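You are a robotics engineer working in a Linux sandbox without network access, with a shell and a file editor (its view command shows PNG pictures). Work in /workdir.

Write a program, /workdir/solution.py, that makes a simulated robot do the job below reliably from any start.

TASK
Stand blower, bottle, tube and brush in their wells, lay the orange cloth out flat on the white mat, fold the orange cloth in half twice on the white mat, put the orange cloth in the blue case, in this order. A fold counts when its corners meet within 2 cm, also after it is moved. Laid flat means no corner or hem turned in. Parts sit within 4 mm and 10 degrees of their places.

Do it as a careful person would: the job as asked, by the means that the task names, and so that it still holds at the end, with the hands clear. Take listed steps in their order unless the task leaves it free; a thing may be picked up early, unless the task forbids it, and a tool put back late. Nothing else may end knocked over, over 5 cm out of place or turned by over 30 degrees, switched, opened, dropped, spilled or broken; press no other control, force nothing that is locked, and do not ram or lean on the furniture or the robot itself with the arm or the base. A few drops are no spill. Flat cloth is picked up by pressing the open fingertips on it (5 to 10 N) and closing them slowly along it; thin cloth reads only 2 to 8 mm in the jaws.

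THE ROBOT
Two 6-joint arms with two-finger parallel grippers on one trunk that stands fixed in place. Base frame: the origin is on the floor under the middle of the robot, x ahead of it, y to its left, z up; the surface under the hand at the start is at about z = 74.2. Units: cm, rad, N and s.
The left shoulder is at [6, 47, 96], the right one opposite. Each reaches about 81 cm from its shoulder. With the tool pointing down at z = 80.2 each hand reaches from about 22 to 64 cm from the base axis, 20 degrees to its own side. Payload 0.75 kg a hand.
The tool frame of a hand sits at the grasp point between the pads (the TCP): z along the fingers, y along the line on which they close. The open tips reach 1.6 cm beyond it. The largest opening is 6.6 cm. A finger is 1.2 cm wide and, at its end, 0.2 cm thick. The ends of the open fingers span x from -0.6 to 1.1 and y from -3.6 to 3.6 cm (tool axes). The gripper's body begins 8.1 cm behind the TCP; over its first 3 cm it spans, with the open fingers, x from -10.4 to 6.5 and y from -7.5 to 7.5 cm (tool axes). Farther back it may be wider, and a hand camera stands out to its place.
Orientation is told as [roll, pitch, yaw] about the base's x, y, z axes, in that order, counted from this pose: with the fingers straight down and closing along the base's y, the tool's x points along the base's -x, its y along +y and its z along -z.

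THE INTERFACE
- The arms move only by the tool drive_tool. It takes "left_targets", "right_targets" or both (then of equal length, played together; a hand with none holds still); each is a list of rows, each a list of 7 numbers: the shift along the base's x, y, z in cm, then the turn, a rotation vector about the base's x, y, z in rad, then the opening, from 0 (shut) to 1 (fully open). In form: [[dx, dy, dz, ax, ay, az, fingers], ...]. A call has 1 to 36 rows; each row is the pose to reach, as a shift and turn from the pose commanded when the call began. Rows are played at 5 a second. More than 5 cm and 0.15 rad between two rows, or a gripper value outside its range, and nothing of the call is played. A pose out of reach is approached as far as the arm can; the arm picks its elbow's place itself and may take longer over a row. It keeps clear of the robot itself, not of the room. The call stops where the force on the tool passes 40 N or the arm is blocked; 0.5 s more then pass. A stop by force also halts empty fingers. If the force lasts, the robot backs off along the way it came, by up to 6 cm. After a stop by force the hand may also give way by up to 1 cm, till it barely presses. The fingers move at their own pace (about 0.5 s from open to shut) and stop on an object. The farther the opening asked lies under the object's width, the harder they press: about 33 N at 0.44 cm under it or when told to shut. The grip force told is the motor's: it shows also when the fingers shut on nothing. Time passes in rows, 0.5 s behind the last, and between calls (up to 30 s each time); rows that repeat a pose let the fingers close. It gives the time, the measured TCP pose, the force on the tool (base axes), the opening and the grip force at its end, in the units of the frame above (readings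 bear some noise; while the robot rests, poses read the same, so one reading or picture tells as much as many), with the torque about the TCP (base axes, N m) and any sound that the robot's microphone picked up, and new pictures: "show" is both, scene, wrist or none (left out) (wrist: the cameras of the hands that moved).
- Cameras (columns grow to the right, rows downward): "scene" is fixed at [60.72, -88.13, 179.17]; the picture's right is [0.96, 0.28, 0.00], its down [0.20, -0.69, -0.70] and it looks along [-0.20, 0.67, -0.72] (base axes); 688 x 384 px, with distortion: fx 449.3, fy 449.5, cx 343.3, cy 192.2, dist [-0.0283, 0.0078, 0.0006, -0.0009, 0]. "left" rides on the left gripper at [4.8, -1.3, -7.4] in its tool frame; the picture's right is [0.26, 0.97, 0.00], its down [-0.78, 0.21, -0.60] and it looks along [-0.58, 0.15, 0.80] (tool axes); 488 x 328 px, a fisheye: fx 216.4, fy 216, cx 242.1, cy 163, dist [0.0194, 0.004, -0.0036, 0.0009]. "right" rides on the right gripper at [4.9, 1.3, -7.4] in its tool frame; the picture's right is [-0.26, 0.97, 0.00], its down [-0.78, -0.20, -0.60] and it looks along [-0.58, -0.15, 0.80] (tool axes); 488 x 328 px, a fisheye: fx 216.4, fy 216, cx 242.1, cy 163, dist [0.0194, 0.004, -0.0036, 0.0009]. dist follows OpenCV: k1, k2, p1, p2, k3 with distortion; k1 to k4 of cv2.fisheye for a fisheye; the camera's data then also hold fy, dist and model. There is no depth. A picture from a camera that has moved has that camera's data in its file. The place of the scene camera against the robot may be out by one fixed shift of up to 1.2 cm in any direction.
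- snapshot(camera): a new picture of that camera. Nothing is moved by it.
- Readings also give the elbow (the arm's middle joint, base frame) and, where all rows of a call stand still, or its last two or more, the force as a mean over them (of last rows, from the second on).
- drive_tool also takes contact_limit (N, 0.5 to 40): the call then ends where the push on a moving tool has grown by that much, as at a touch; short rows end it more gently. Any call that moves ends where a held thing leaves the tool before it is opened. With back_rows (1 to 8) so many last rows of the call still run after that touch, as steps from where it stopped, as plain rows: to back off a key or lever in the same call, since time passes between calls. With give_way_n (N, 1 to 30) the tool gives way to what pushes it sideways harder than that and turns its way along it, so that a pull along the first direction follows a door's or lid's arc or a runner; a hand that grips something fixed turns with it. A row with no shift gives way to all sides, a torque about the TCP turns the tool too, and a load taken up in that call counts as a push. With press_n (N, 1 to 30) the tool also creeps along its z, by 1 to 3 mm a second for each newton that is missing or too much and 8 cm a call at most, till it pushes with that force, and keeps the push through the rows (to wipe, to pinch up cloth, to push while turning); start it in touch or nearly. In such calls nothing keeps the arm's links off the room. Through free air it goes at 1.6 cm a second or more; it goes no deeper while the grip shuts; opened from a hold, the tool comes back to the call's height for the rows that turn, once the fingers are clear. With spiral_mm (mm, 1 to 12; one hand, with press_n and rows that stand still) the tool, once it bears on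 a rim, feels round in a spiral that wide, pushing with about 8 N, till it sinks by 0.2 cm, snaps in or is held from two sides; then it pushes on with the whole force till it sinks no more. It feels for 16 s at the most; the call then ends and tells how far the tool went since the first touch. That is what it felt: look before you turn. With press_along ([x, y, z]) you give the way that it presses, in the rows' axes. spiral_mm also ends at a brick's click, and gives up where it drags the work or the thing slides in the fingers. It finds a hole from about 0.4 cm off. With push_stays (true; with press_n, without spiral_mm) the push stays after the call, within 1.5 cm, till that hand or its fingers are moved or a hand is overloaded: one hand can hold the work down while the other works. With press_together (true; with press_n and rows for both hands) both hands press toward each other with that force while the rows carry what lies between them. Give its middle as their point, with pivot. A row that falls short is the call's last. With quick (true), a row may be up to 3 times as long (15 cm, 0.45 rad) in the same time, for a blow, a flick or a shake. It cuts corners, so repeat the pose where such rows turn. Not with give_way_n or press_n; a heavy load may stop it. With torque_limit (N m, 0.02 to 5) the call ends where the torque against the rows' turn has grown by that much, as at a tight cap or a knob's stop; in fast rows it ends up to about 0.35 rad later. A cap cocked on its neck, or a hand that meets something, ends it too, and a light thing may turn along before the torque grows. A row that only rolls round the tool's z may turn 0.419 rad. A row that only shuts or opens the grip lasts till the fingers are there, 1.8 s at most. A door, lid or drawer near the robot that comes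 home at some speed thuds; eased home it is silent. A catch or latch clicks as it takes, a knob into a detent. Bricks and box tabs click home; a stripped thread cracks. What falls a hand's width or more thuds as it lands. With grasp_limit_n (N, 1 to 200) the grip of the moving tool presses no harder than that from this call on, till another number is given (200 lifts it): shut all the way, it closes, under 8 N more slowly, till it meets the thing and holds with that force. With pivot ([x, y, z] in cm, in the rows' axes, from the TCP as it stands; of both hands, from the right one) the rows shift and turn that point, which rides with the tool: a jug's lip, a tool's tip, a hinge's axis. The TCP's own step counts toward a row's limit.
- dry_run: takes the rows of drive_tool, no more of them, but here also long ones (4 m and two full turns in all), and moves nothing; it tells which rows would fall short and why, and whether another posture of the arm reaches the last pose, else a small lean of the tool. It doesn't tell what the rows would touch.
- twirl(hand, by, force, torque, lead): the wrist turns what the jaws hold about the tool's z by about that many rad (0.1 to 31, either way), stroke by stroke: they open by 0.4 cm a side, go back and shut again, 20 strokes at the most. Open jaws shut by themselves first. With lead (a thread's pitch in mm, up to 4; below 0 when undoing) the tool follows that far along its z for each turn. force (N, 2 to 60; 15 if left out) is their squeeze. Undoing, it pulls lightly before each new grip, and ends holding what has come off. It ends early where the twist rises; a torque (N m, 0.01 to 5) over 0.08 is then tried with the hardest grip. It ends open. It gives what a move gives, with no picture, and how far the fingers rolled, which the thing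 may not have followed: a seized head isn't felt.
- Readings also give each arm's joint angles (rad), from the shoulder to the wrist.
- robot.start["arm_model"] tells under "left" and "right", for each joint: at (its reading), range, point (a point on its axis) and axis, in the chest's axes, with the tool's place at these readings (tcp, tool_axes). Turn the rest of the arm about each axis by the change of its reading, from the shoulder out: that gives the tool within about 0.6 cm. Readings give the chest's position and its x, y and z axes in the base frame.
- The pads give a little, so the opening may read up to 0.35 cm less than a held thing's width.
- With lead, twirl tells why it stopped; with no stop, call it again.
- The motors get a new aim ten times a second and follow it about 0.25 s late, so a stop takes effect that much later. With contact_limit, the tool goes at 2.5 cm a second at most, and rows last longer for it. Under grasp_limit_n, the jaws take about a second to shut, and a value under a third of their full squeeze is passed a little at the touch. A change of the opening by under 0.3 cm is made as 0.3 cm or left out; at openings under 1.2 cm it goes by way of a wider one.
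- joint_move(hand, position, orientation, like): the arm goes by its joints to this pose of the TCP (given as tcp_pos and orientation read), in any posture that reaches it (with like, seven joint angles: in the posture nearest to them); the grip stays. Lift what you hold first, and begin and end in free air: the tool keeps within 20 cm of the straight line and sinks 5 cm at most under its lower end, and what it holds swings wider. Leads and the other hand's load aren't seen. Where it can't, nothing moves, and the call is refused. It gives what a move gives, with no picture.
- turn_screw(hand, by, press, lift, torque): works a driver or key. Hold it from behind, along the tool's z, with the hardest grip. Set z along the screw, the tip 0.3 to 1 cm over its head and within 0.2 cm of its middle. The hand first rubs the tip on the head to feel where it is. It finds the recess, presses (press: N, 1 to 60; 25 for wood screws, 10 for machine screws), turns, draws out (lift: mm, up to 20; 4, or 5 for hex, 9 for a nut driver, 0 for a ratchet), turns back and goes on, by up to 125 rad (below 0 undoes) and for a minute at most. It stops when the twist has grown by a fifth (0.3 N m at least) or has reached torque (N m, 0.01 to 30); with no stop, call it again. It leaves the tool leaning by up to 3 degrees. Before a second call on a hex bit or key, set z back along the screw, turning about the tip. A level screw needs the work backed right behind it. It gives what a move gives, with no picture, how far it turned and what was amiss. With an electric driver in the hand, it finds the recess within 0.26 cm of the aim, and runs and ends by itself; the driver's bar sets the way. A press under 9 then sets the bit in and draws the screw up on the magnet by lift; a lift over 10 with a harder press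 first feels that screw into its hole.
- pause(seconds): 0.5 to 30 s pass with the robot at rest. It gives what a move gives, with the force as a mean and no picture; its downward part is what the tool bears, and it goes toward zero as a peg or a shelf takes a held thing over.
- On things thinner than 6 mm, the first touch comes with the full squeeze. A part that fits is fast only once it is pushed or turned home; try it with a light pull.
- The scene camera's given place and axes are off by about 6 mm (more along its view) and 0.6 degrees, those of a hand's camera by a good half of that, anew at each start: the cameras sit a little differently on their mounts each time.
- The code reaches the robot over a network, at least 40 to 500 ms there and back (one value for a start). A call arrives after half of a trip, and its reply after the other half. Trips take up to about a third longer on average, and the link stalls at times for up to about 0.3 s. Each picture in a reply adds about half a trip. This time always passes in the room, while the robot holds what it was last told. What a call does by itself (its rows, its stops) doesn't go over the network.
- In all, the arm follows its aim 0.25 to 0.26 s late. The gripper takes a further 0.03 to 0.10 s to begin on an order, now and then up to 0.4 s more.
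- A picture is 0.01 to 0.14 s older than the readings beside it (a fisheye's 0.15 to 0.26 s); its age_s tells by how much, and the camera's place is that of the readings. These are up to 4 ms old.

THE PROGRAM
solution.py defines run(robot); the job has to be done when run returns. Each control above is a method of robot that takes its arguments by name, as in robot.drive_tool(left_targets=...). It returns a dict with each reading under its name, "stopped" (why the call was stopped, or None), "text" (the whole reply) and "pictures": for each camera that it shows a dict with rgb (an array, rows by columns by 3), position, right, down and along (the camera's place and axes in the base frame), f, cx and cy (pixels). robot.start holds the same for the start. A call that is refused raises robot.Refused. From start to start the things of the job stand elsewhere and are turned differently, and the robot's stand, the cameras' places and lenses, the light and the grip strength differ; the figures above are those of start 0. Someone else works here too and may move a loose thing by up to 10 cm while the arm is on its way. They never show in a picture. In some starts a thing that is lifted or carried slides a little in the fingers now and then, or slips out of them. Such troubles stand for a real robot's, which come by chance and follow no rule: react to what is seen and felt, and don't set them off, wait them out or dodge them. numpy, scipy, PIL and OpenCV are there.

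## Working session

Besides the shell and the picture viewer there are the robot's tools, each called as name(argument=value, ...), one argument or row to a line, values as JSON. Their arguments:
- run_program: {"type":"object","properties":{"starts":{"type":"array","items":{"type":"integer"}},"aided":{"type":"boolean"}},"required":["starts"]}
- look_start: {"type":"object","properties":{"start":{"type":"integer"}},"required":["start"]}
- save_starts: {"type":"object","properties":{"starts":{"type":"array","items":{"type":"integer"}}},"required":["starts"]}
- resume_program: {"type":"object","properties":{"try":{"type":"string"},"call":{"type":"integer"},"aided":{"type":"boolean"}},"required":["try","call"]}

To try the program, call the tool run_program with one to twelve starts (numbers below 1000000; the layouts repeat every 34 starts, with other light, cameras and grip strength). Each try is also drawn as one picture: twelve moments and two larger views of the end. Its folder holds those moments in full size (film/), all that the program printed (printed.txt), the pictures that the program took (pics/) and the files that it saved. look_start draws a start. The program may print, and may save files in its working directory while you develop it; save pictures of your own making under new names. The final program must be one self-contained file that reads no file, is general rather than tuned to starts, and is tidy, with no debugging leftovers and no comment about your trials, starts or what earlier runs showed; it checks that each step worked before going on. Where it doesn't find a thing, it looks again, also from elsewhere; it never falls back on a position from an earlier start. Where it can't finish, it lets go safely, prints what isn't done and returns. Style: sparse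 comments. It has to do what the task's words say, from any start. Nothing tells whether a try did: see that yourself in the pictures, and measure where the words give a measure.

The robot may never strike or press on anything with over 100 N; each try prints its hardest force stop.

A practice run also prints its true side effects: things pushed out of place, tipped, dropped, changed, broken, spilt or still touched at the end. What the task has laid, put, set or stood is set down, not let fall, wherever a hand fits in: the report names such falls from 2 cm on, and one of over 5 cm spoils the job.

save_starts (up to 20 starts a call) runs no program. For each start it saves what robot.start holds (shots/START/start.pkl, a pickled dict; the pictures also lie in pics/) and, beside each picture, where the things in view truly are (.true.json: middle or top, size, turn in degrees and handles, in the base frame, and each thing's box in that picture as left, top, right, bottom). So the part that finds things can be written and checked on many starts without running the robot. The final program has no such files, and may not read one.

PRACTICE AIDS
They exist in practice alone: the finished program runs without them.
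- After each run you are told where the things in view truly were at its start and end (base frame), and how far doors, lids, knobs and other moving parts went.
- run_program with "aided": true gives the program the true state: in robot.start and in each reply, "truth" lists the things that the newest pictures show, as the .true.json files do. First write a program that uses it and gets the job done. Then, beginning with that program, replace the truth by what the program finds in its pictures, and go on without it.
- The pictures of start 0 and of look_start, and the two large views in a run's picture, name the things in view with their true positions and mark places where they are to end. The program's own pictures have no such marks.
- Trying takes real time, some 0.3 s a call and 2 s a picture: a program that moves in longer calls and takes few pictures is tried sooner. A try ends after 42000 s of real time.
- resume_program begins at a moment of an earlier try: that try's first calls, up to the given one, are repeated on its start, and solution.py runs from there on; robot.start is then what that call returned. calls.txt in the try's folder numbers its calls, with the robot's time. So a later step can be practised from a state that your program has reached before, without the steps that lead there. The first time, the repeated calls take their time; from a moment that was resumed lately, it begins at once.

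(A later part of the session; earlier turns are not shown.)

run_program(
  starts=[243,246,252,253,254,255,256,257,258,259,260,261],
)

```text
start 243: the program ran to its end; ended at 5837 s after 3234 calls; force stops 0; side effects: none; picture: runs/290_start243/film.png
truly, at the start (base frame, cm): black air blower middle [55.2, 43.6, 79.4], turned 135.0 degrees; white spray bottle middle [69.9, 26.8, 79.1], turned -60.0 degrees; yellow swab tube middle [57.9, 32.6, 78.2], turned -130.0 degrees; red keyboard brush middle [50.6, 28.3, 78.6], turned -66.0 degrees; orange cloth middle [39.5, 38.6, 76.0], its own corners [[35.8, 38.1, 74.1], [41.4, 30.2, 74.1], [33.8, 33.8, 79.6], [42.9, 53.9, 74.3]], 21% lying open; white mat top [48.5, 1.0, 74.2], turned -90.0 degrees; blue case top [42.0, -32.5, 74.4], turned -90.0 degrees; blue case middle [45.2, -32.5, 75.5], turned -90.0 degrees
truly, at the end (base frame, cm): black air blower middle [56.5, -24.7, 79.8], turned 43.0 degrees; white spray bottle middle [56.8, -30.7, 79.5], turned -116.0 degrees; yellow swab tube middle [56.7, -36.2, 78.6], turned -171.0 degrees; red keyboard brush middle [56.7, -41.1, 79.0], turned -87.0 degrees; orange cloth middle [43.9, 0.4, 74.5], its own corners [[30.9, -6.5, 74.3], [31.8, 17.0, 75.2], [60.0, 13.0, 75.1], [55.8, -15.8, 74.3]], 93% lying open; white mat top [48.5, 1.0, 74.2], turned -90.0 degrees; blue case top [42.0, -32.5, 74.4], turned -90.0 degrees; blue case middle [45.3, -32.5, 75.5], turned -90.0 degrees
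Stopped: the cloth does not come right. Not done: the cloth is not laid flat, folded or in the case.

start 246: the program ran to its end; ended at 3781 s after 2188 calls; force stops 0; side effects: none; picture: runs/290_start246/film.png
truly, at the start (base frame, cm): black air blower middle [67.6, 28.7, 79.4], turned 131.0 degrees; white spray bottle middle [64.6, 47.8, 79.1], turned -101.0 degrees; yellow swab tube middle [46.2, 27.8, 78.2], turned -69.0 degrees; red keyboard brush middle [51.1, 28.2, 78.6], turned -107.0 degrees; orange cloth middle [33.9, 39.9, 76.3], its own corners [[30.4, 37.3, 74.1], [38.2, 29.9, 74.1], [37.1, 31.6, 80.7], [34.5, 53.1, 74.3]], 24% lying open; white mat top [48.5, 1.0, 74.2], turned -90.0 degrees; blue case top [42.0, -32.5, 74.4], turned -90.0 degrees; blue case middle [45.3, -32.5, 75.5], turned -90.0 degrees
truly, at the end (base frame, cm): black air blower middle [56.7, -24.5, 79.8], turned 67.0 degrees; white spray bottle middle [56.7, -30.7, 79.5], turned -167.0 degrees; yellow swab tube middle [56.5, -36.2, 78.6], turned -110.0 degrees; red keyboard brush middle [56.7, -41.1, 79.0], turned -125.0 degrees; orange cloth middle [42.2, -33.2, 74.9], its own corners [[35.5, -25.5, 75.2], [37.2, -26.4, 75.1], [35.7, -26.7, 74.9], [35.5, -27.1, 74.8]], 26% lying open; white mat top [48.5, 1.0, 74.2], turned -90.0 degrees; blue case top [42.0, -32.5, 74.4], turned -90.0 degrees; blue case middle [45.3, -32.5, 75.5], turned -90.0 degrees

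start 252: the program ran to its end; ended at 2033 s after 982 calls; force stops 0; side effects: none; picture: runs/290_start252/film.png
truly, at the start (base frame, cm): black air blower middle [52.7, 48.4, 79.4], turned 100.0 degrees; white spray bottle middle [31.8, 22.9, 79.1], turned -48.0 degrees; yellow swab tube middle [51.3, 27.0, 78.2], turned -20.0 degrees; red keyboard brush middle [58.2, 24.8, 78.6], turned -71.0 degrees; orange cloth middle [29.7, 37.7, 76.0], its own corners [[25.0, 34.7, 74.1], [33.3, 29.9, 74.1], [26.1, 39.0, 77.5], [28.2, 50.4, 74.2]], 24% lying open; white mat top [43.5, 1.0, 74.2], turned -90.0 degrees; blue case top [37.0, -32.5, 74.4], turned -90.0 degrees; blue case middle [40.2, -32.5, 75.5], turned -90.0 degrees
truly, at the end (base frame, cm): black air blower middle [51.6, -24.5, 79.8], turned 2.0 degrees; white spray bottle middle [51.7, -30.6, 79.5], turned -74.0 degrees; yellow swab tube middle [51.5, -36.2, 78.6], turned -54.0 degrees; red keyboard brush middle [51.6, -41.2, 79.0], turned 115.0 degrees; orange cloth middle [37.6, -32.7, 74.8], its own corners [[32.0, -24.5, 74.6], [32.1, -25.0, 74.5], [32.0, -24.8, 75.4], [31.6, -24.7, 74.9]], 26% lying open; white mat top [43.5, 1.0, 74.2], turned -90.0 degrees; blue case top [37.0, -32.5, 74.4], turned -90.0 degrees; blue case middle [40.2, -32.5, 75.5], turned -90.0 degrees

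start 253: the program ran to its end; ended at 1068 s after 624 calls; force stops 0; side effects: none; picture: runs/290_start253/film.png
truly, at the start (base frame, cm): black air blower middle [54.4, 32.4, 79.4], turned -127.0 degrees; white spray bottle middle [63.7, 28.6, 79.1], turned 93.0 degrees; yellow swab tube middle [45.8, 24.4, 78.2], turned 129.0 degrees; red keyboard brush middle [61.3, 23.3, 78.6], turned -95.0 degrees; orange cloth middle [38.4, 38.0, 75.9], its own corners [[34.2, 37.2, 74.1], [41.6, 31.3, 74.1], [33.8, 33.9, 76.7], [43.0, 50.0, 74.3]], 21% lying open; white mat top [48.5, 1.0, 74.2], turned -90.0 degrees; blue case top [42.0, -32.5, 74.4], turned -90.0 degrees; blue case middle [45.3, -32.5, 75.5], turned -90.0 degrees
truly, at the end (base frame, cm): black air blower middle [56.6, -24.4, 79.8], turned 153.0 degrees; white spray bottle middle [56.7, -30.8, 79.5], turned 105.0 degrees; yellow swab tube middle [56.7, -36.2, 78.6], turned 99.0 degrees; red keyboard brush middle [56.7, -41.2, 79.0], turned -110.0 degrees; orange cloth middle [42.4, -32.5, 74.8], its own corners [[36.5, -24.9, 74.5], [36.2, -24.7, 74.6], [36.1, -24.5, 74.8], [36.1, -25.6, 75.3]], 26% lying open; white mat top [48.5, 1.0, 74.2], turned -90.0 degrees; blue case top [42.0, -32.5, 74.4], turned -90.0 degrees; blue case middle [45.3, -32.5, 75.5], turned -90.0 degrees

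start 254: the program ran to its end; ended at 1183 s after 652 calls; force stops 0; side effects: none; picture: runs/290_start254/film.png
truly, at the start (base frame, cm): black air blower middle [68.1, 41.8, 79.4], turned 32.0 degrees; white spray bottle middle [47.2, 24.6, 79.1], turned -91.0 degrees; yellow swab tube middle [60.5, 34.8, 78.2], turned 68.0 degrees; red keyboard brush middle [62.9, 22.9, 78.6], turned -90.0 degrees; orange cloth middle [38.5, 36.9, 76.1], its own corners [[34.4, 35.9, 74.1], [42.5, 30.0, 74.1], [33.9, 32.9, 74.5], [39.5, 51.5, 74.2]], 21% lying open; white mat top [48.5, 1.0, 74.2], turned -90.0 degrees; blue case top [42.0, -32.5, 74.4], turned -90.0 degrees; blue case middle [45.2, -32.5, 75.5], turned -90.0 degrees
truly, at the end (base frame, cm): black air blower middle [56.7, -24.6, 79.8], turned -23.0 degrees; white spray bottle middle [56.6, -30.6, 79.5], turned -132.0 degrees; yellow swab tube middle [56.6, -36.2, 78.6], turned 25.0 degrees; red keyboard brush middle [56.6, -41.2, 79.0], turned -102.0 degrees; orange cloth middle [42.3, -32.7, 74.8], its own corners [[35.5, -25.2, 74.9], [35.7, -25.5, 75.7], [36.1, -25.5, 74.5], [35.8, -25.2, 74.7]], 27% lying open; white mat top [48.5, 1.0, 74.2], turned -90.0 degrees; blue case top [42.0, -32.5, 74.4], turned -90.0 degrees; blue case middle [45.2, -32.5, 75.5], turned -90.0 degrees

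start 255: the program ran to its end; ended at 1136 s after 663 calls; force stops 0; side effects: none; picture: runs/290_start255/film.png
truly, at the start (base frame, cm): black air blower middle [49.4, 33.1, 79.4], turned 13.0 degrees; white spray bottle middle [62.5, 14.8, 79.1], turned -48.0 degrees; yellow swab tube middle [49.0, 44.5, 78.2], turned -55.0 degrees; red keyboard brush middle [42.9, 25.1, 78.6], turned -99.0 degrees; orange cloth middle [27.7, 30.7, 76.3], its own corners [[24.4, 28.3, 74.1], [31.5, 20.6, 74.1], [23.5, 26.3, 77.1], [29.4, 42.7, 74.1]], 20% lying open; white mat top [38.5, 1.0, 74.2], turned -90.0 degrees; blue case top [32.0, -32.5, 74.4], turned -90.0 degrees
truly, at the end (base frame, cm): black air blower middle [46.4, -24.6, 79.8], turned -58.0 degrees; white spray bottle middle [46.5, -30.8, 79.5], turned -113.0 degrees; yellow swab tube middle [46.5, -36.2, 78.6], turned -110.0 degrees; red keyboard brush middle [46.5, -41.2, 79.0], turned -120.0 degrees; orange cloth middle [32.7, -31.7, 74.8], its own corners [[27.1, -23.3, 74.9], [26.7, -23.7, 75.0], [26.9, -24.3, 75.6], [27.2, -23.6, 74.7]], 27% lying open; white mat top [38.5, 1.0, 74.2], turned -90.0 degrees; blue case top [31.9, -32.5, 74.4], turned -90.0 degrees; blue case middle [35.1, -32.5, 75.5], turned -90.0 degrees

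start 256: the program ran to its end; ended at 1022 s after 525 calls; force stops 0; side effects: none; picture: runs/290_start256/film.png
truly, at the start (base frame, cm): black air blower middle [43.0, 38.0, 79.4], turned 105.0 degrees; white spray bottle middle [55.1, 36.8, 79.1], turned 38.0 degrees; yellow swab tube middle [45.3, 46.8, 78.2], turned 92.0 degrees; red keyboard brush middle [37.6, 35.6, 78.6], turned -68.0 degrees; orange cloth middle [25.6, 47.8, 76.0], its own corners [[22.5, 44.8, 74.1], [29.2, 38.8, 74.1], [20.9, 43.3, 77.3], [30.2, 59.4, 74.1]], 21% lying open; white mat top [38.5, 11.0, 74.2], turned -90.0 degrees; blue case top [32.0, -22.5, 74.4], turned -90.0 degrees; blue case middle [35.2, -22.5, 75.5], turned -90.0 degrees
truly, at the end (base frame, cm): black air blower middle [46.7, -14.4, 79.8], turned 39.0 degrees; white spray bottle middle [46.5, -20.8, 79.5], turned -27.0 degrees; yellow swab tube middle [46.6, -26.2, 78.6], turned 27.0 degrees; red keyboard brush middle [46.7, -31.2, 79.0], turned -92.0 degrees; orange cloth middle [32.2, -22.7, 74.8], its own corners [[26.7, -15.0, 74.7], [26.7, -15.0, 74.5], [25.8, -15.3, 75.3], [25.7, -14.8, 74.8]], 27% lying open; white mat top [38.5, 11.0, 74.2], turned -90.0 degrees; blue case top [32.0, -22.5, 74.4], turned -90.0 degrees; blue case middle [35.2, -22.5, 75.5], turned -90.0 degrees; silver upright middle [28.5, -70.0, 77.0], turned -90.0 degrees; black cross rail middle [41.0, -70.0, 79.1], turned 0.0 degrees

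start 257: the program ran to its end; ended at 1169 s after 625 calls; force stops 0; side effects: none; picture: runs/290_start257/film.png
truly, at the start (base frame, cm): black air blower middle [51.4, 39.2, 79.4], turned -174.0 degrees; white spray bottle middle [42.5, 44.8, 79.1], turned 87.0 degrees; yellow swab tube middle [43.1, 33.6, 78.2], turned -69.0 degrees; red keyboard brush middle [61.8, 29.5, 78.6], turned -78.0 degrees; orange cloth middle [31.5, 41.8, 76.1], its own corners [[27.1, 40.1, 74.1], [35.9, 37.2, 74.1], [32.4, 35.3, 82.7], [29.9, 56.0, 74.3]], 22% lying open; white mat top [43.5, 6.0, 74.2], turned -90.0 degrees; blue case top [37.0, -27.5, 74.4], turned -90.0 degrees; blue case middle [40.2, -27.5, 75.5], turned -90.0 degrees
truly, at the end (base frame, cm): black air blower middle [51.6, -19.6, 79.8], turned 90.0 degrees; white spray bottle middle [51.7, -25.6, 79.5], turned 18.0 degrees; yellow swab tube middle [51.7, -31.1, 78.6], turned -114.0 degrees; red keyboard brush middle [51.7, -36.1, 79.0], turned -116.0 degrees; orange cloth middle [37.8, -26.6, 74.8], its own corners [[32.1, -18.1, 74.7], [31.9, -18.5, 74.8], [31.9, -19.4, 75.2], [32.2, -18.6, 74.5]], 27% lying open; white mat top [43.5, 6.0, 74.2], turned -90.0 degrees; blue case top [37.0, -27.5, 74.4], turned -90.0 degrees; blue case middle [40.3, -27.5, 75.5], turned -90.0 degrees

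start 258: the program ran to its end; ended at 1008 s after 578 calls; force stops 0; side effects: none; picture: runs/290_start258/film.png
truly, at the start (base frame, cm): black air blower middle [59.3, 31.0, 79.4], turned -9.0 degrees; white spray bottle middle [48.5, 22.6, 79.1], turned 169.0 degrees; yellow swab tube middle [56.0, 40.1, 78.2], turned 3.0 degrees; red keyboard brush middle [64.6, 24.8, 78.6], turned -88.0 degrees; orange cloth middle [35.5, 30.8, 75.7], its own corners [[32.2, 28.0, 74.1], [41.1, 25.3, 74.1], [33.5, 24.4, 75.0], [33.1, 42.5, 74.2]], 20% lying open; white mat top [48.5, 1.0, 74.2], turned -90.0 degrees; blue case top [42.0, -32.5, 74.4], turned -90.0 degrees; blue case middle [45.2, -32.5, 75.5], turned -90.0 degrees
truly, at the end (base frame, cm): black air blower middle [56.5, -24.5, 79.8], turned -91.0 degrees; white spray bottle middle [56.6, -30.8, 79.5], turned 129.0 degrees; yellow swab tube middle [56.5, -36.1, 78.6], turned -47.0 degrees; red keyboard brush middle [56.5, -41.1, 79.0], turned -103.0 degrees; orange cloth middle [39.6, -32.9, 74.8], its own corners [[34.6, -24.7, 74.8], [33.4, -25.2, 74.5], [33.7, -25.2, 75.4], [34.2, -25.1, 74.6]], 26% lying open; white mat top [48.5, 1.0, 74.2], turned -90.0 degrees; blue case top [42.0, -32.5, 74.4], turned -90.0 degrees; blue case middle [45.2, -32.5, 75.5], turned -90.0 degrees

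start 259: the program ran to its end; ended at 1049 s after 568 calls; force stops 0; side effects: none; picture: runs/290_start259/film.png
truly, at the start (base frame, cm): black air blower middle [61.5, 33.7, 79.4], turned 133.0 degrees; white spray bottle middle [49.8, 50.3, 79.1], turned 11.0 degrees; yellow swab tube middle [67.4, 51.4, 78.2], turned -104.0 degrees; red keyboard brush middle [46.3, 30.7, 78.6], turned -72.0 degrees; orange cloth middle [31.7, 43.4, 76.2], its own corners [[27.8, 40.1, 74.1], [35.9, 35.2, 74.1], [26.0, 38.7, 76.8], [36.1, 55.6, 74.1]], 20% lying open; white mat top [43.5, 6.0, 74.2], turned -90.0 degrees; blue case top [37.0, -27.5, 74.4], turned -90.0 degrees; blue case middle [40.3, -27.5, 75.5], turned -90.0 degrees
truly, at the end (base frame, cm): black air blower middle [51.7, -19.3, 79.8], turned 49.0 degrees; white spray bottle middle [51.7, -25.8, 79.5], turned -68.0 degrees; yellow swab tube middle [51.7, -31.3, 78.6], turned -161.0 degrees; red keyboard brush middle [51.7, -36.1, 79.0], turned -98.0 degrees; orange cloth middle [37.2, -28.5, 74.9], its own corners [[30.5, -21.6, 74.6], [31.4, -21.3, 74.6], [29.9, -21.7, 75.1], [30.8, -20.3, 74.8]], 26% lying open; white mat top [43.5, 6.0, 74.2], turned -90.0 degrees; blue case top [37.0, -27.5, 74.4], turned -90.0 degrees; blue case middle [40.3, -27.5, 75.5], turned -90.0 degrees; silver upright middle [33.5, -75.0, 77.0], turned -90.0 degrees

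start 260: the program ran to its end; ended at 4937 s after 2663 calls; force stops 0; side effects: none; picture: runs/290_start260/film.png
truly, at the start (base frame, cm): black air blower middle [55.5, 42.3, 79.4], turned 67.0 degrees; white spray bottle middle [41.9, 23.1, 79.1], turned 120.0 degrees; yellow swab tube middle [63.9, 45.9, 78.2], turned -149.0 degrees; red keyboard brush middle [47.0, 29.8, 78.6], turned -121.0 degrees; orange cloth middle [33.1, 38.9, 76.0], its own corners [[29.2, 35.9, 74.1], [37.6, 30.9, 74.1], [30.1, 39.1, 76.5], [34.5, 50.2, 74.1]], 21% lying open; white mat top [43.5, 1.0, 74.2], turned -90.0 degrees; blue case top [37.0, -32.5, 74.4], turned -90.0 degrees; blue case middle [40.2, -32.5, 75.5], turned -90.0 degrees
truly, at the end (base frame, cm): black air blower middle [51.7, -24.6, 79.8], turned -26.0 degrees; white spray bottle middle [51.7, -30.8, 79.5], turned 84.0 degrees; yellow swab tube middle [51.5, -36.3, 78.6], turned 162.0 degrees; red keyboard brush middle [51.6, -41.1, 79.0], turned -148.0 degrees; orange cloth middle [37.7, -31.8, 75.0], its own corners [[31.9, -23.5, 74.5], [31.4, -25.1, 75.4], [32.4, -23.3, 74.9], [31.5, -24.4, 74.8]], 26% lying open; white mat top [43.5, 1.0, 74.2], turned -90.0 degrees; blue case top [37.0, -32.5, 74.4], turned -90.0 degrees; blue case middle [40.2, -32.5, 75.5], turned -90.0 degrees

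start 261: the program ran to its end; ended at 3192 s after 1600 calls; force stops 0; side effects: none; picture: runs/290_start261/film.png
truly, at the start (base frame, cm): black air blower middle [64.5, 33.7, 79.4], turned 88.0 degrees; white spray bottle middle [49.5, 27.6, 79.1], turned 84.0 degrees; yellow swab tube middle [46.9, 39.6, 78.2], turned 107.0 degrees; red keyboard brush middle [65.2, 26.3, 78.6], turned -87.0 degrees; orange cloth middle [31.5, 35.8, 76.0], its own corners [[29.2, 31.9, 74.1], [36.0, 25.8, 74.2], [28.6, 28.6, 74.1], [35.6, 46.8, 74.3]], 22% lying open; white mat top [48.5, 1.0, 74.2], turned -90.0 degrees; blue case top [42.0, -32.5, 74.4], turned -90.0 degrees; blue case middle [45.2, -32.5, 75.5], turned -90.0 degrees
truly, at the end (base frame, cm): black air blower middle [56.7, -24.5, 79.8], turned 21.0 degrees; white spray bottle middle [56.7, -30.6, 79.5], turned 38.0 degrees; yellow swab tube middle [56.7, -36.1, 78.6], turned 59.0 degrees; red keyboard brush middle [56.8, -41.3, 79.0], turned -94.0 degrees; orange cloth middle [43.3, -31.6, 74.8], its own corners [[37.3, -23.8, 74.5], [37.3, -23.6, 74.7], [37.5, -23.3, 75.7], [37.7, -24.4, 75.4]], 26% lying open; white mat top [48.5, 1.0, 74.2], turned -90.0 degrees; blue case top [42.1, -32.5, 74.4], turned -90.0 degrees; blue case middle [45.3, -32.5, 75.5], turned -90.0 degrees
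```

```bash
cd /workdir; cat tops.py; cat rebuild.py; python3 tops.py runs/290_start243 v/a.png
```

```text
import sys,cv2,numpy as np,glob,json,os
d=sys.argv[1]; ims=[]
F=sorted(glob.glob(d+'/pics/*_left.json'),key=lambda f:int(os.path.basename(f).split('_')[0]))
for f in F:
    n=int(os.path.basename(f).split('_')[0]); j=json.load(open(f))
    if n>200 and j['position'][2]>98 and os.path.exists(f'{d}/pics/{n+1:03d}_right.png'):
        im=cv2.imread(f[:-4]+'png')[0:190,100:380]; im=cv2.resize(im,None,fx=.75,fy=.75,interpolation=cv2.INTER_AREA); cv2.putText(im,str(n),(2,14),0,.5,(0,0,255),1); ims.append(im)
c=9
while len(ims)%c: ims.append(np.zeros_like(ims[0]))
cv2.imwrite(sys.argv[2],np.vstack([np.hstack(ims[i:i+c]) for i in range(0,len(ims),c)]))
import lib,json,glob,sys
from lib import *
lib.log=lambda *a:None
def cell(s): return restore(Job,None,f'runs/288_start{s}/cal')
def view_of(c,d,n,opening=6.6):
    f=glob.glob(f'{d}/pics/{n:03d}_*.png')[0]; arm=c.left if 'left' in f else c.right
    pic={**json.load(open(f[:-3]+'json')),'rgb':cv2.imread(f)[:,:,::-1].copy()}; v=View(pic)
    R=v.R@arm.mount[1].T; p=v.p-R@arm.mount[0]
    q0=arm.inverse(p,R,slack=True)
    if q0 is None: q0=arm.q
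    def res(q):
        a,b=arm.nominal(q); return np.r_[a-p,20*rotvec(b@R.T)]
    q=optimize.least_squares(res,q0).x; j=np.zeros(7); j[JOINTS]=q
    return arm.view({'pictures':{arm.name:pic},arm.name+'_joint angles':j,arm.name+'_opening':opening})
if __name__=='__main__':
    for s,ns in ((240,(569,794,1090,1323,1705,1720)),(244,(532,1243,1257)),(245,(642,1163,1177)),(246,(1352,1446,1460))):
        c=cell(s); d=f'runs/286_start{s}'
        for n in ns:
            o=Outline([view_of(c,d,n),view_of(c,d,n+1)],c.mat.centre)
            print(s,n,int(o.area),o.sides(),*o.dents(),-o.depth(o.corners()),o.is_folded(2))
```

```bash
cd /workdir && python3 -c "
import cv2
im=cv2.imread('v/a.png'); print(im.shape); h=im.shape[0]; k=(h//142+1)//2*142
cv2.imwrite('v/a1.png',im[:k]); cv2.imwrite('v/a2.png',im[k:])"
```

```text
(2556, 1890, 3)
```

View /workdir/v/a1.png

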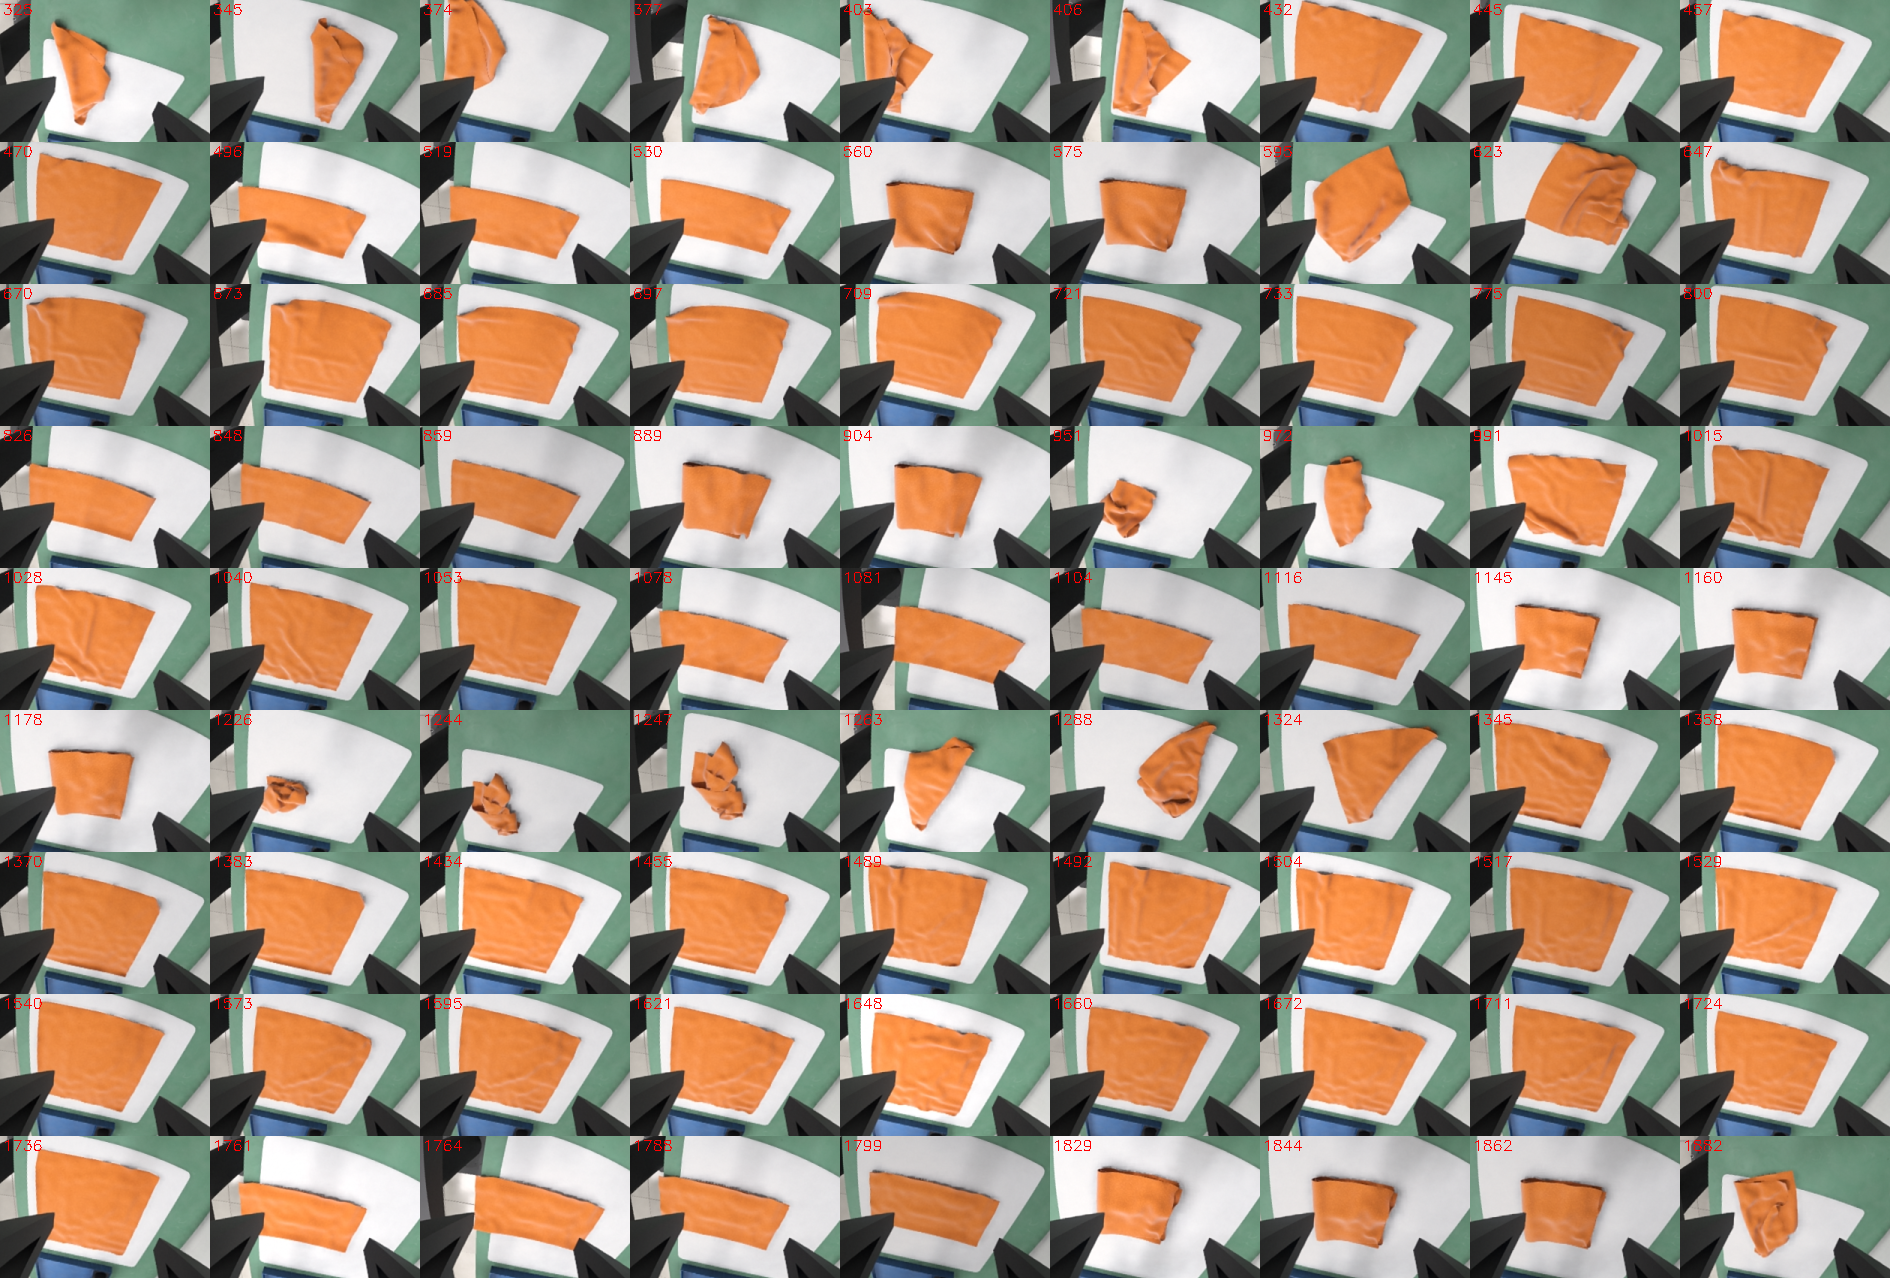

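View /workdir/v/a2.png

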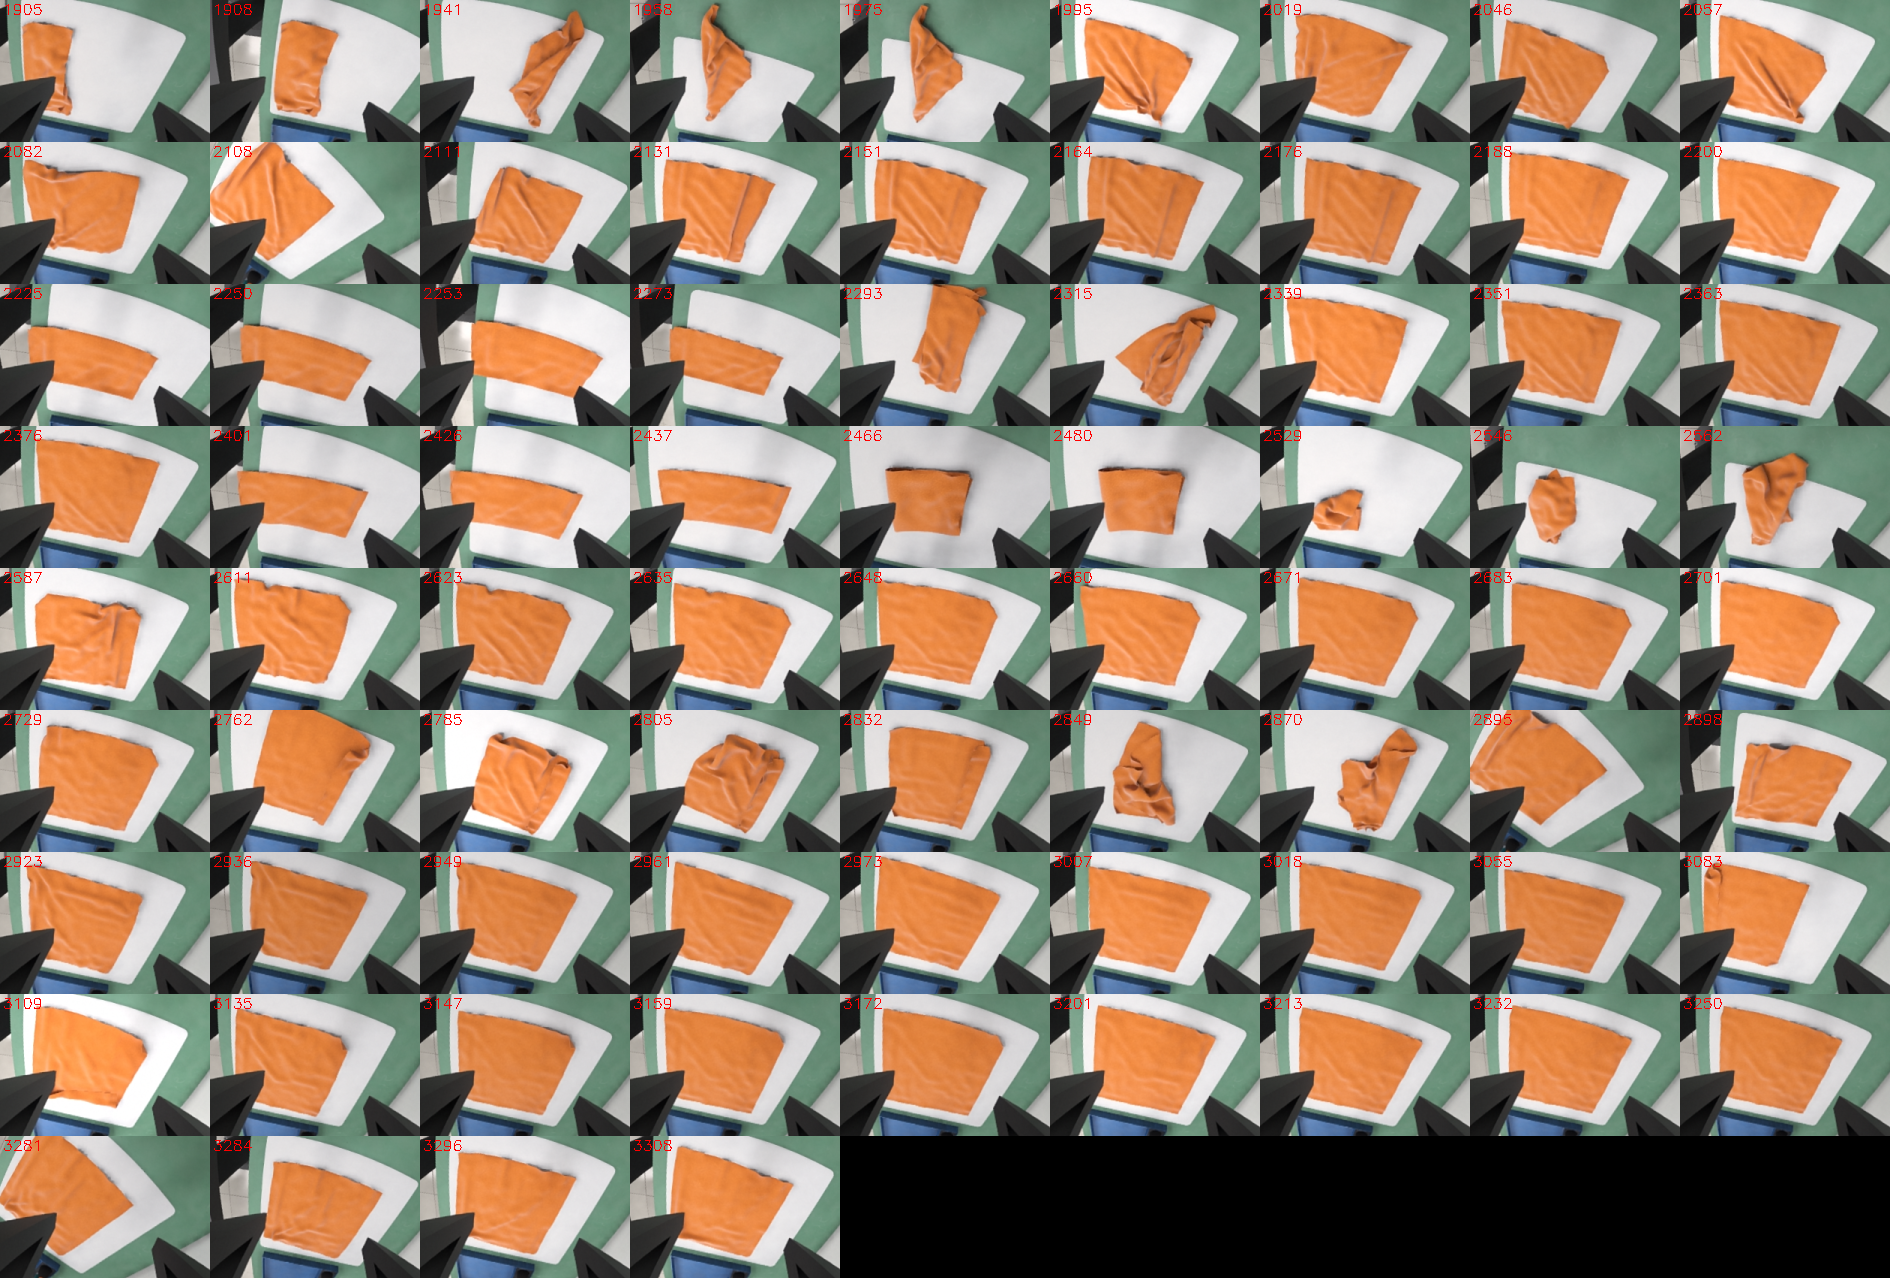

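```bash
cd /workdir && sed -n 900,952p runs/290_start243/calls.txt | tr '\n' ';'; echo; ls runs/290_start243/pics | grep png | awk -F_ '$1>=900 && $1<=952' | tr '\n' ' '; echo; sed -n 1178,1228p runs/290_start243/calls.txt | tr '\n' ';'; echo; ls runs/290_start243/pics | grep png | awk -F_ '$1>=1178 && $1<=1228' | tr '\n' ' '; echo; tail -45 runs/290_start253/calls.txt | tr '\n' ';'; cat mont.py
```

```text
900 1596.2 s drive_tool;901 1597.8 s pause;902 1604.1 s drive_tool;903 1611.9 s drive_tool;904 1613.3 s drive_tool;905 1615.3 s drive_tool;906 1617.3 s drive_tool;907 1621.6 s drive_tool;908 1621.7 s snapshot;909 1621.8 s snapshot;910 1626.8 s drive_tool;911 1626.9 s snapshot;912 1627.1 s snapshot;913 1628.8 s drive_tool;914 1630.2 s drive_tool;915 1631.6 s drive_tool;916 1634.1 s drive_tool;917 1635.7 s pause;918 1640.1 s drive_tool;919 1642.2 s drive_tool;920 1644.1 s drive_tool;921 1645.7 s drive_tool;922 1647.5 s drive_tool;923 1648.9 s drive_tool;924 1651.6 s drive_tool;925 1653.6 s drive_tool;926 1658.7 s drive_tool;927 1658.8 s snapshot;928 1658.9 s snapshot;929 1667.0 s drive_tool;930 1667.1 s snapshot;931 1667.3 s snapshot;932 1670.1 s drive_tool;933 1671.3 s drive_tool;934 1672.7 s drive_tool;935 1674.1 s drive_tool;936 1675.3 s drive_tool;937 1676.3 s drive_tool;938 1677.7 s drive_tool;939 1680.4 s drive_tool;940 1682.0 s pause;941 1686.9 s drive_tool;942 1689.1 s drive_tool;943 1691.0 s drive_tool;944 1692.8 s drive_tool;945 1694.4 s drive_tool;946 1695.8 s drive_tool;947 1698.6 s drive_tool;948 1700.6 s drive_tool;949 1708.1 s drive_tool;950 1708.2 s snapshot;951 1708.3 s snapshot;952 1711.4 s drive_tool;
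902_right.png 904_left.png 905_right.png 908_right.png 911_left.png 923_scene.png 932_right.png 934_right.png 936_right.png 938_right.png 951_left.png 952_right.png 
1178 2146.2 s snapshot;1179 2146.3 s snapshot;1180 2150.2 s drive_tool;1181 2154.2 s drive_tool;1182 2154.2 s snapshot;1183 2155.9 s drive_tool;1184 2157.2 s drive_tool;1185 2158.5 s drive_tool;1186 2160.7 s drive_tool;1187 2162.3 s pause;1188 2168.2 s drive_tool;1189 2176.0 s drive_tool;1190 2177.4 s drive_tool;1191 2179.4 s drive_tool;1192 2181.4 s drive_tool;1193 2185.6 s drive_tool;1194 2185.7 s snapshot;1195 2185.8 s snapshot;1196 2190.0 s drive_tool;1197 2190.1 s snapshot;1198 2190.3 s snapshot;1199 2192.0 s drive_tool;1200 2193.7 s drive_tool;1201 2195.2 s drive_tool;1202 2196.6 s drive_tool;1203 2198.9 s drive_tool;1204 2200.6 s pause;1205 2205.7 s drive_tool;1206 2207.1 s drive_tool;1207 2208.4 s drive_tool;1208 2209.6 s drive_tool;1209 2210.8 s drive_tool;1210 2212.0 s drive_tool;1211 2214.1 s drive_tool;1212 2215.9 s drive_tool;1213 2217.8 s drive_tool;1214 2219.4 s drive_tool;1215 2220.8 s drive_tool;1216 2223.7 s drive_tool;1217 2225.7 s drive_tool;1218 2230.3 s drive_tool;1219 2230.4 s snapshot;1220 2230.5 s snapshot;1221 2234.4 s drive_tool;1222 2238.6 s drive_tool;1223 2238.6 s snapshot;1224 2242.1 s drive_tool;1225 2242.2 s snapshot;1226 2246.8 s drive_tool;1227 2246.8 s snapshot;1228 2247.0 s snapshot;
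1178_left.png 1179_right.png 1182_right.png 1185_left.png 1197_scene.png 1206_right.png 1208_right.png 1211_right.png 1213_right.png 1226_left.png 1227_right.png 
580 973.1 s drive_tool;581 974.3 s drive_tool;582 975.7 s drive_tool;583 977.5 s drive_tool;584 979.5 s drive_tool;585 983.9 s drive_tool;586 986.5 s drive_tool;587 986.6 s snapshot;588 991.3 s drive_tool;589 991.4 s snapshot;590 991.5 s snapshot;591 995.4 s drive_tool;592 999.0 s drive_tool;593 999.1 s snapshot;594 1000.6 s drive_tool;595 1004.6 s drive_tool;596 1004.7 s snapshot;597 1006.4 s drive_tool;598 1007.6 s drive_tool;599 1009.0 s drive_tool;600 1010.4 s drive_tool;601 1012.2 s drive_tool;602 1013.6 s drive_tool;603 1015.0 s drive_tool;604 1019.2 s drive_tool;605 1021.4 s drive_tool;606 1023.9 s drive_tool;607 1025.8 s drive_tool;608 1030.1 s drive_tool;609 1030.2 s snapshot;610 1037.8 s drive_tool;611 1042.8 s drive_tool;612 1044.6 s drive_tool;613 1046.4 s drive_tool;614 1048.4 s drive_tool;615 1049.6 s drive_tool;616 1051.0 s drive_tool;617 1057.8 s drive_tool;618 1057.9 s snapshot;619 1060.7 s drive_tool;620 1060.8 s snapshot;621 1061.9 s drive_tool;622 1065.3 s drive_tool;623 1065.4 s snapshot;624 1068.0 s drive_tool;import sys,cv2,numpy as np,glob
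d=sys.argv[1]; ims=[]
for n in sys.argv[3:]:
    f=glob.glob(f'{d}/pics/{n}*.png')[0]; im=cv2.resize(cv2.imread(f),(488,328)); cv2.putText(im,n,(5,20),0,.6,(0,255,255),2); ims.append(im)
c=int(sys.argv[2])
while len(ims)%c: ims.append(np.zeros_like(ims[0]))
cv2.imwrite('v/a.png',np.vstack([np.hstack(ims[i:i+c]) for i in range(0,len(ims),c)]))
```

```bash
cd /workdir; ls runs/290_start243/pics | grep png | awk -F_ '$1>=2480 && $1<=2530' | tr '\n' ' '; python3 mont.py runs/290_start243 4 932_ 934_ 936_ 938_ 1206_ 1208_ 1211_ 1213_
```

```text
2480_left.png 2481_right.png 2484_right.png 2487_left.png 2499_scene.png 2508_right.png 2510_right.png 2513_right.png 2515_right.png 2529_left.png 2530_right.png 
```

View /workdir/v/a.png

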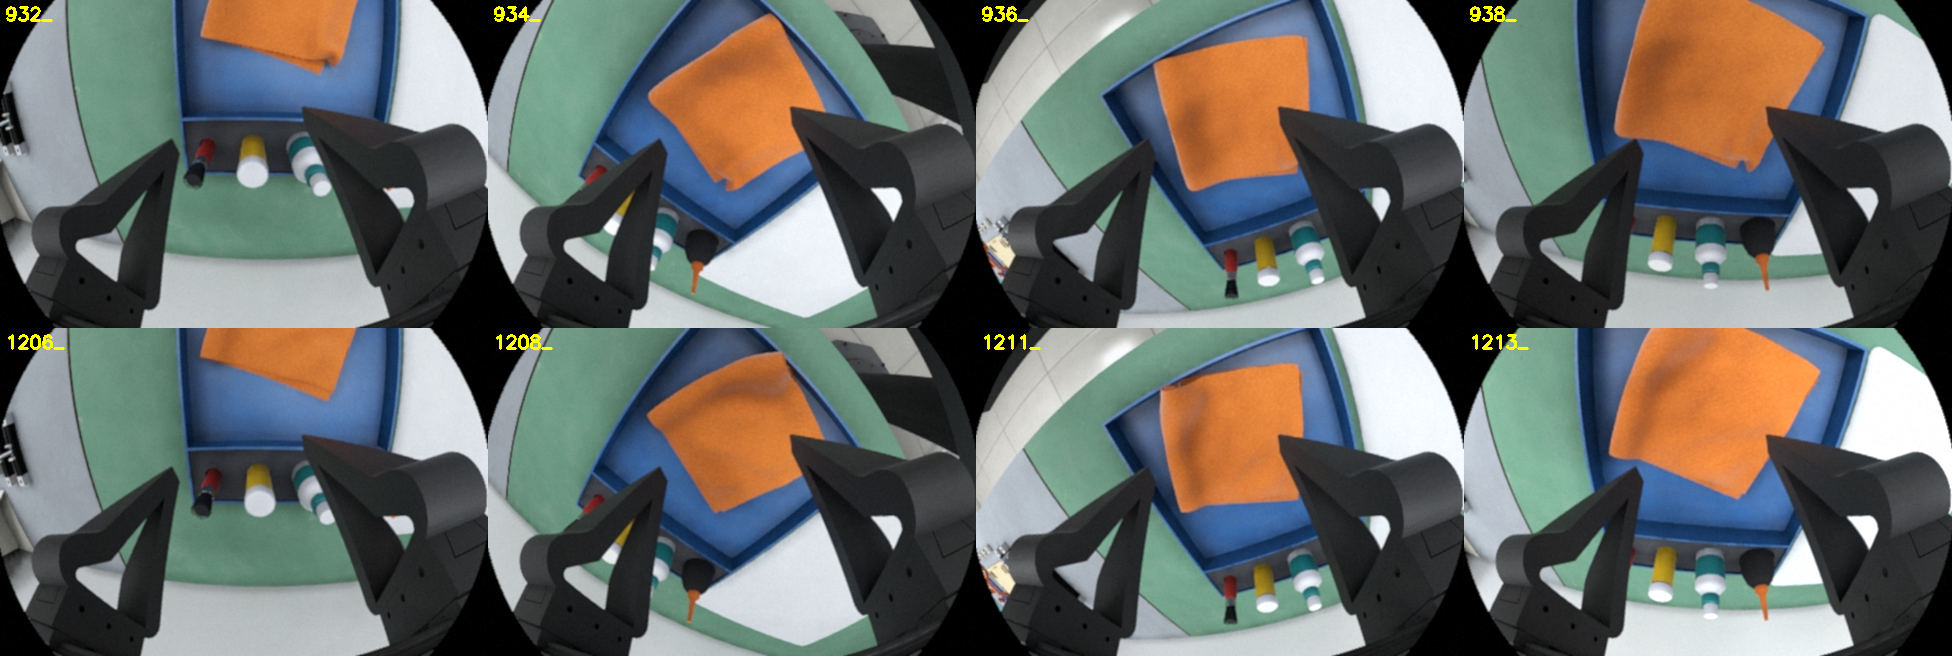

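```bash
cd /workdir && cat > z13.py <<'EOF'
from rebuild import *
c=cell(243); d='runs/290_start243'; print(Case.HALF,Case.FLOOR,Case.RIM,c.case.place)
for ns in ((934,936),(934,936,938),(1208,1211),(1208,1211,1213),(2510,2513),(2510,2513,2515)):
    o=Outline([view_of(c,d,n) for n in ns],c.case.point(0,0,Case.FLOOR)); L=c.case.local(o.points)[:,:2]
    print(ns,int(o.area),o.sides(),*o.dents(),o.is_folded(2,1.04),L.min(0),L.max(0),o.yaw(),o.whole)
for n in (560,575,889,904,1145,1160,1178,1829,1844,1862,2466,2480):
    o=Outline([view_of(c,d,n),view_of(c,d,n+1)],c.mat.centre)
    print(n,int(o.area),o.sides(),*o.dents(),o.is_folded(2),o.centre,round(o.yaw(),2))
EOF
python3 z13.py; for s in 246 260 261 252; do python3 tops.py runs/290_start$s v/t$s.png; echo $s $(ls runs/290_start$s/pics | grep scene.png | tr '\n' ' '); done; python3 -c "
import cv2
for s in (246,260,261,252): print(cv2.imread(f'/workdir/v/t{s}.png').shape)"
```

```text
11.2 74.4 77.0 [ 42.99 -32.57   0.    -0.11]
(934, 936) 230 [15.34 15.56 15.17 14.68] [ 0.45 -0.12  0.67  0.08] 0.7907707426969564 True [-11.36  -9.31] [6.72 9.39] -0.2336804432998911 True
(934, 936, 938) 229 [15.4  15.41 15.1  14.77] [ 0.46 -0.01  0.57  0.1 ] 0.6440445401640242 True [-11.36  -9.13] [6.72 9.39] -0.24151784812679267 True
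(1208, 1211) 222 [14.58 15.54 15.65 13.88] [0.54 0.29 0.6  0.4 ] 0.24848824736563394 True [-11.34  -9.81] [6.53 8.81] -0.33981531396840015 True
(1208, 1211, 1213) 222 [14.58 15.44 15.65 13.93] [0.54 0.28 0.52 0.44] 0.24657828936413848 True [-11.34  -9.81] [6.52 8.81] -0.3439432580637278 True
(2510, 2513) 224 [14.83 15.53 15.43 14.1 ] [0.78 0.3  0.95 0.18] 0.25647744473711 True [-11.35  -9.95] [6.72 9.22] -0.37749200193765303 True
(2510, 2513, 2515) 224 [14.83 15.51 15.44 14.12] [0.77 0.3  0.94 0.19] 0.2559760104972172 True [-11.35  -9.95] [6.72 9.23] -0.3785555043949643 True
560 215 [14.6  14.2  15.58 14.79] [0.52 0.86 0.43 0.56] 0.5917536654629965 True [46.2   5.06 74.2 ] 0.13
575 215 [14.5  14.33 15.64 14.73] [0.56 0.76 0.48 0.54] 0.49227347004269084 True [46.23  3.37 74.2 ] 0.13
889 219 [14.57 15.18 15.3  14.51] [0.25 1.39 0.37 0.4 ] 0.49591203168452863 True [47.66  4.54 74.2 ] 0.04
904 221 [14.6  15.35 15.36 14.51] [0.24 1.45 0.38 0.39] 0.6068532435696605 True [47.72  3.41 74.2 ] 0.09
1145 213 [14.63 14.36 15.06 14.58] [0.67 0.33 0.28 0.46] 0.12094143106258232 True [45.99  4.97 74.2 ] 0.09
1160 212 [14.7  14.54 14.87 14.43] [0.54 0.4  0.28 0.33] 0.1763027850990811 True [46.28  3.51 74.2 ] 0.15
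1178 216 [14.8  15.01 14.73 14.51] [0.62 0.36 0.44 0.25] 0.12232189842673075 True [46.39  3.79 74.2 ] 0.18
1829 211 [14.55 14.23 14.92 14.65] [0.59 0.3  0.8  0.57] 0.15660861758580535 True [46.87  5.02 74.2 ] 0.06
1844 211 [14.23 14.39 15.17 14.66] [0.58 0.19 1.02 0.56] 0.25614034769869765 True [47.17  3.26 74.2 ] 0.14
1862 212 [14.41 14.39 15.06 14.63] [0.56 0.21 0.85 0.46] 0.1690337350339244 True [47.14  3.08 74.2 ] 0.13
2466 218 [14.57 15.22 15.1  14.34] [0.41 0.76 0.53 0.32] 0.4388906947454539 True [46.19  4.46 74.2 ] 0.14
2480 217 [14.53 15.31 14.97 14.37] [0.45 0.67 0.6  0.3 ] 0.28909000617268527 True [46.14  3.23 74.2 ] 0.17
246 000_scene.png 038_scene.png 039_scene.png 2253_scene.png
260 000_scene.png 038_scene.png 039_scene.png 2733_scene.png
261 000_scene.png 040_scene.png 041_scene.png 1656_scene.png
252 000_scene.png 040_scene.png 041_scene.png 1035_scene.png
(1704, 1890, 3)
(1988, 1890, 3)
(1136, 1890, 3)
(568, 1890, 3)
```

```bash
cd /workdir && python3 -c "
import cv2
im=cv2.imread('v/t260.png'); k=7*142
cv2.imwrite('v/a1.png',im[:k]); cv2.imwrite('v/a2.png',im[k:])"
```

```text
(no output)
```

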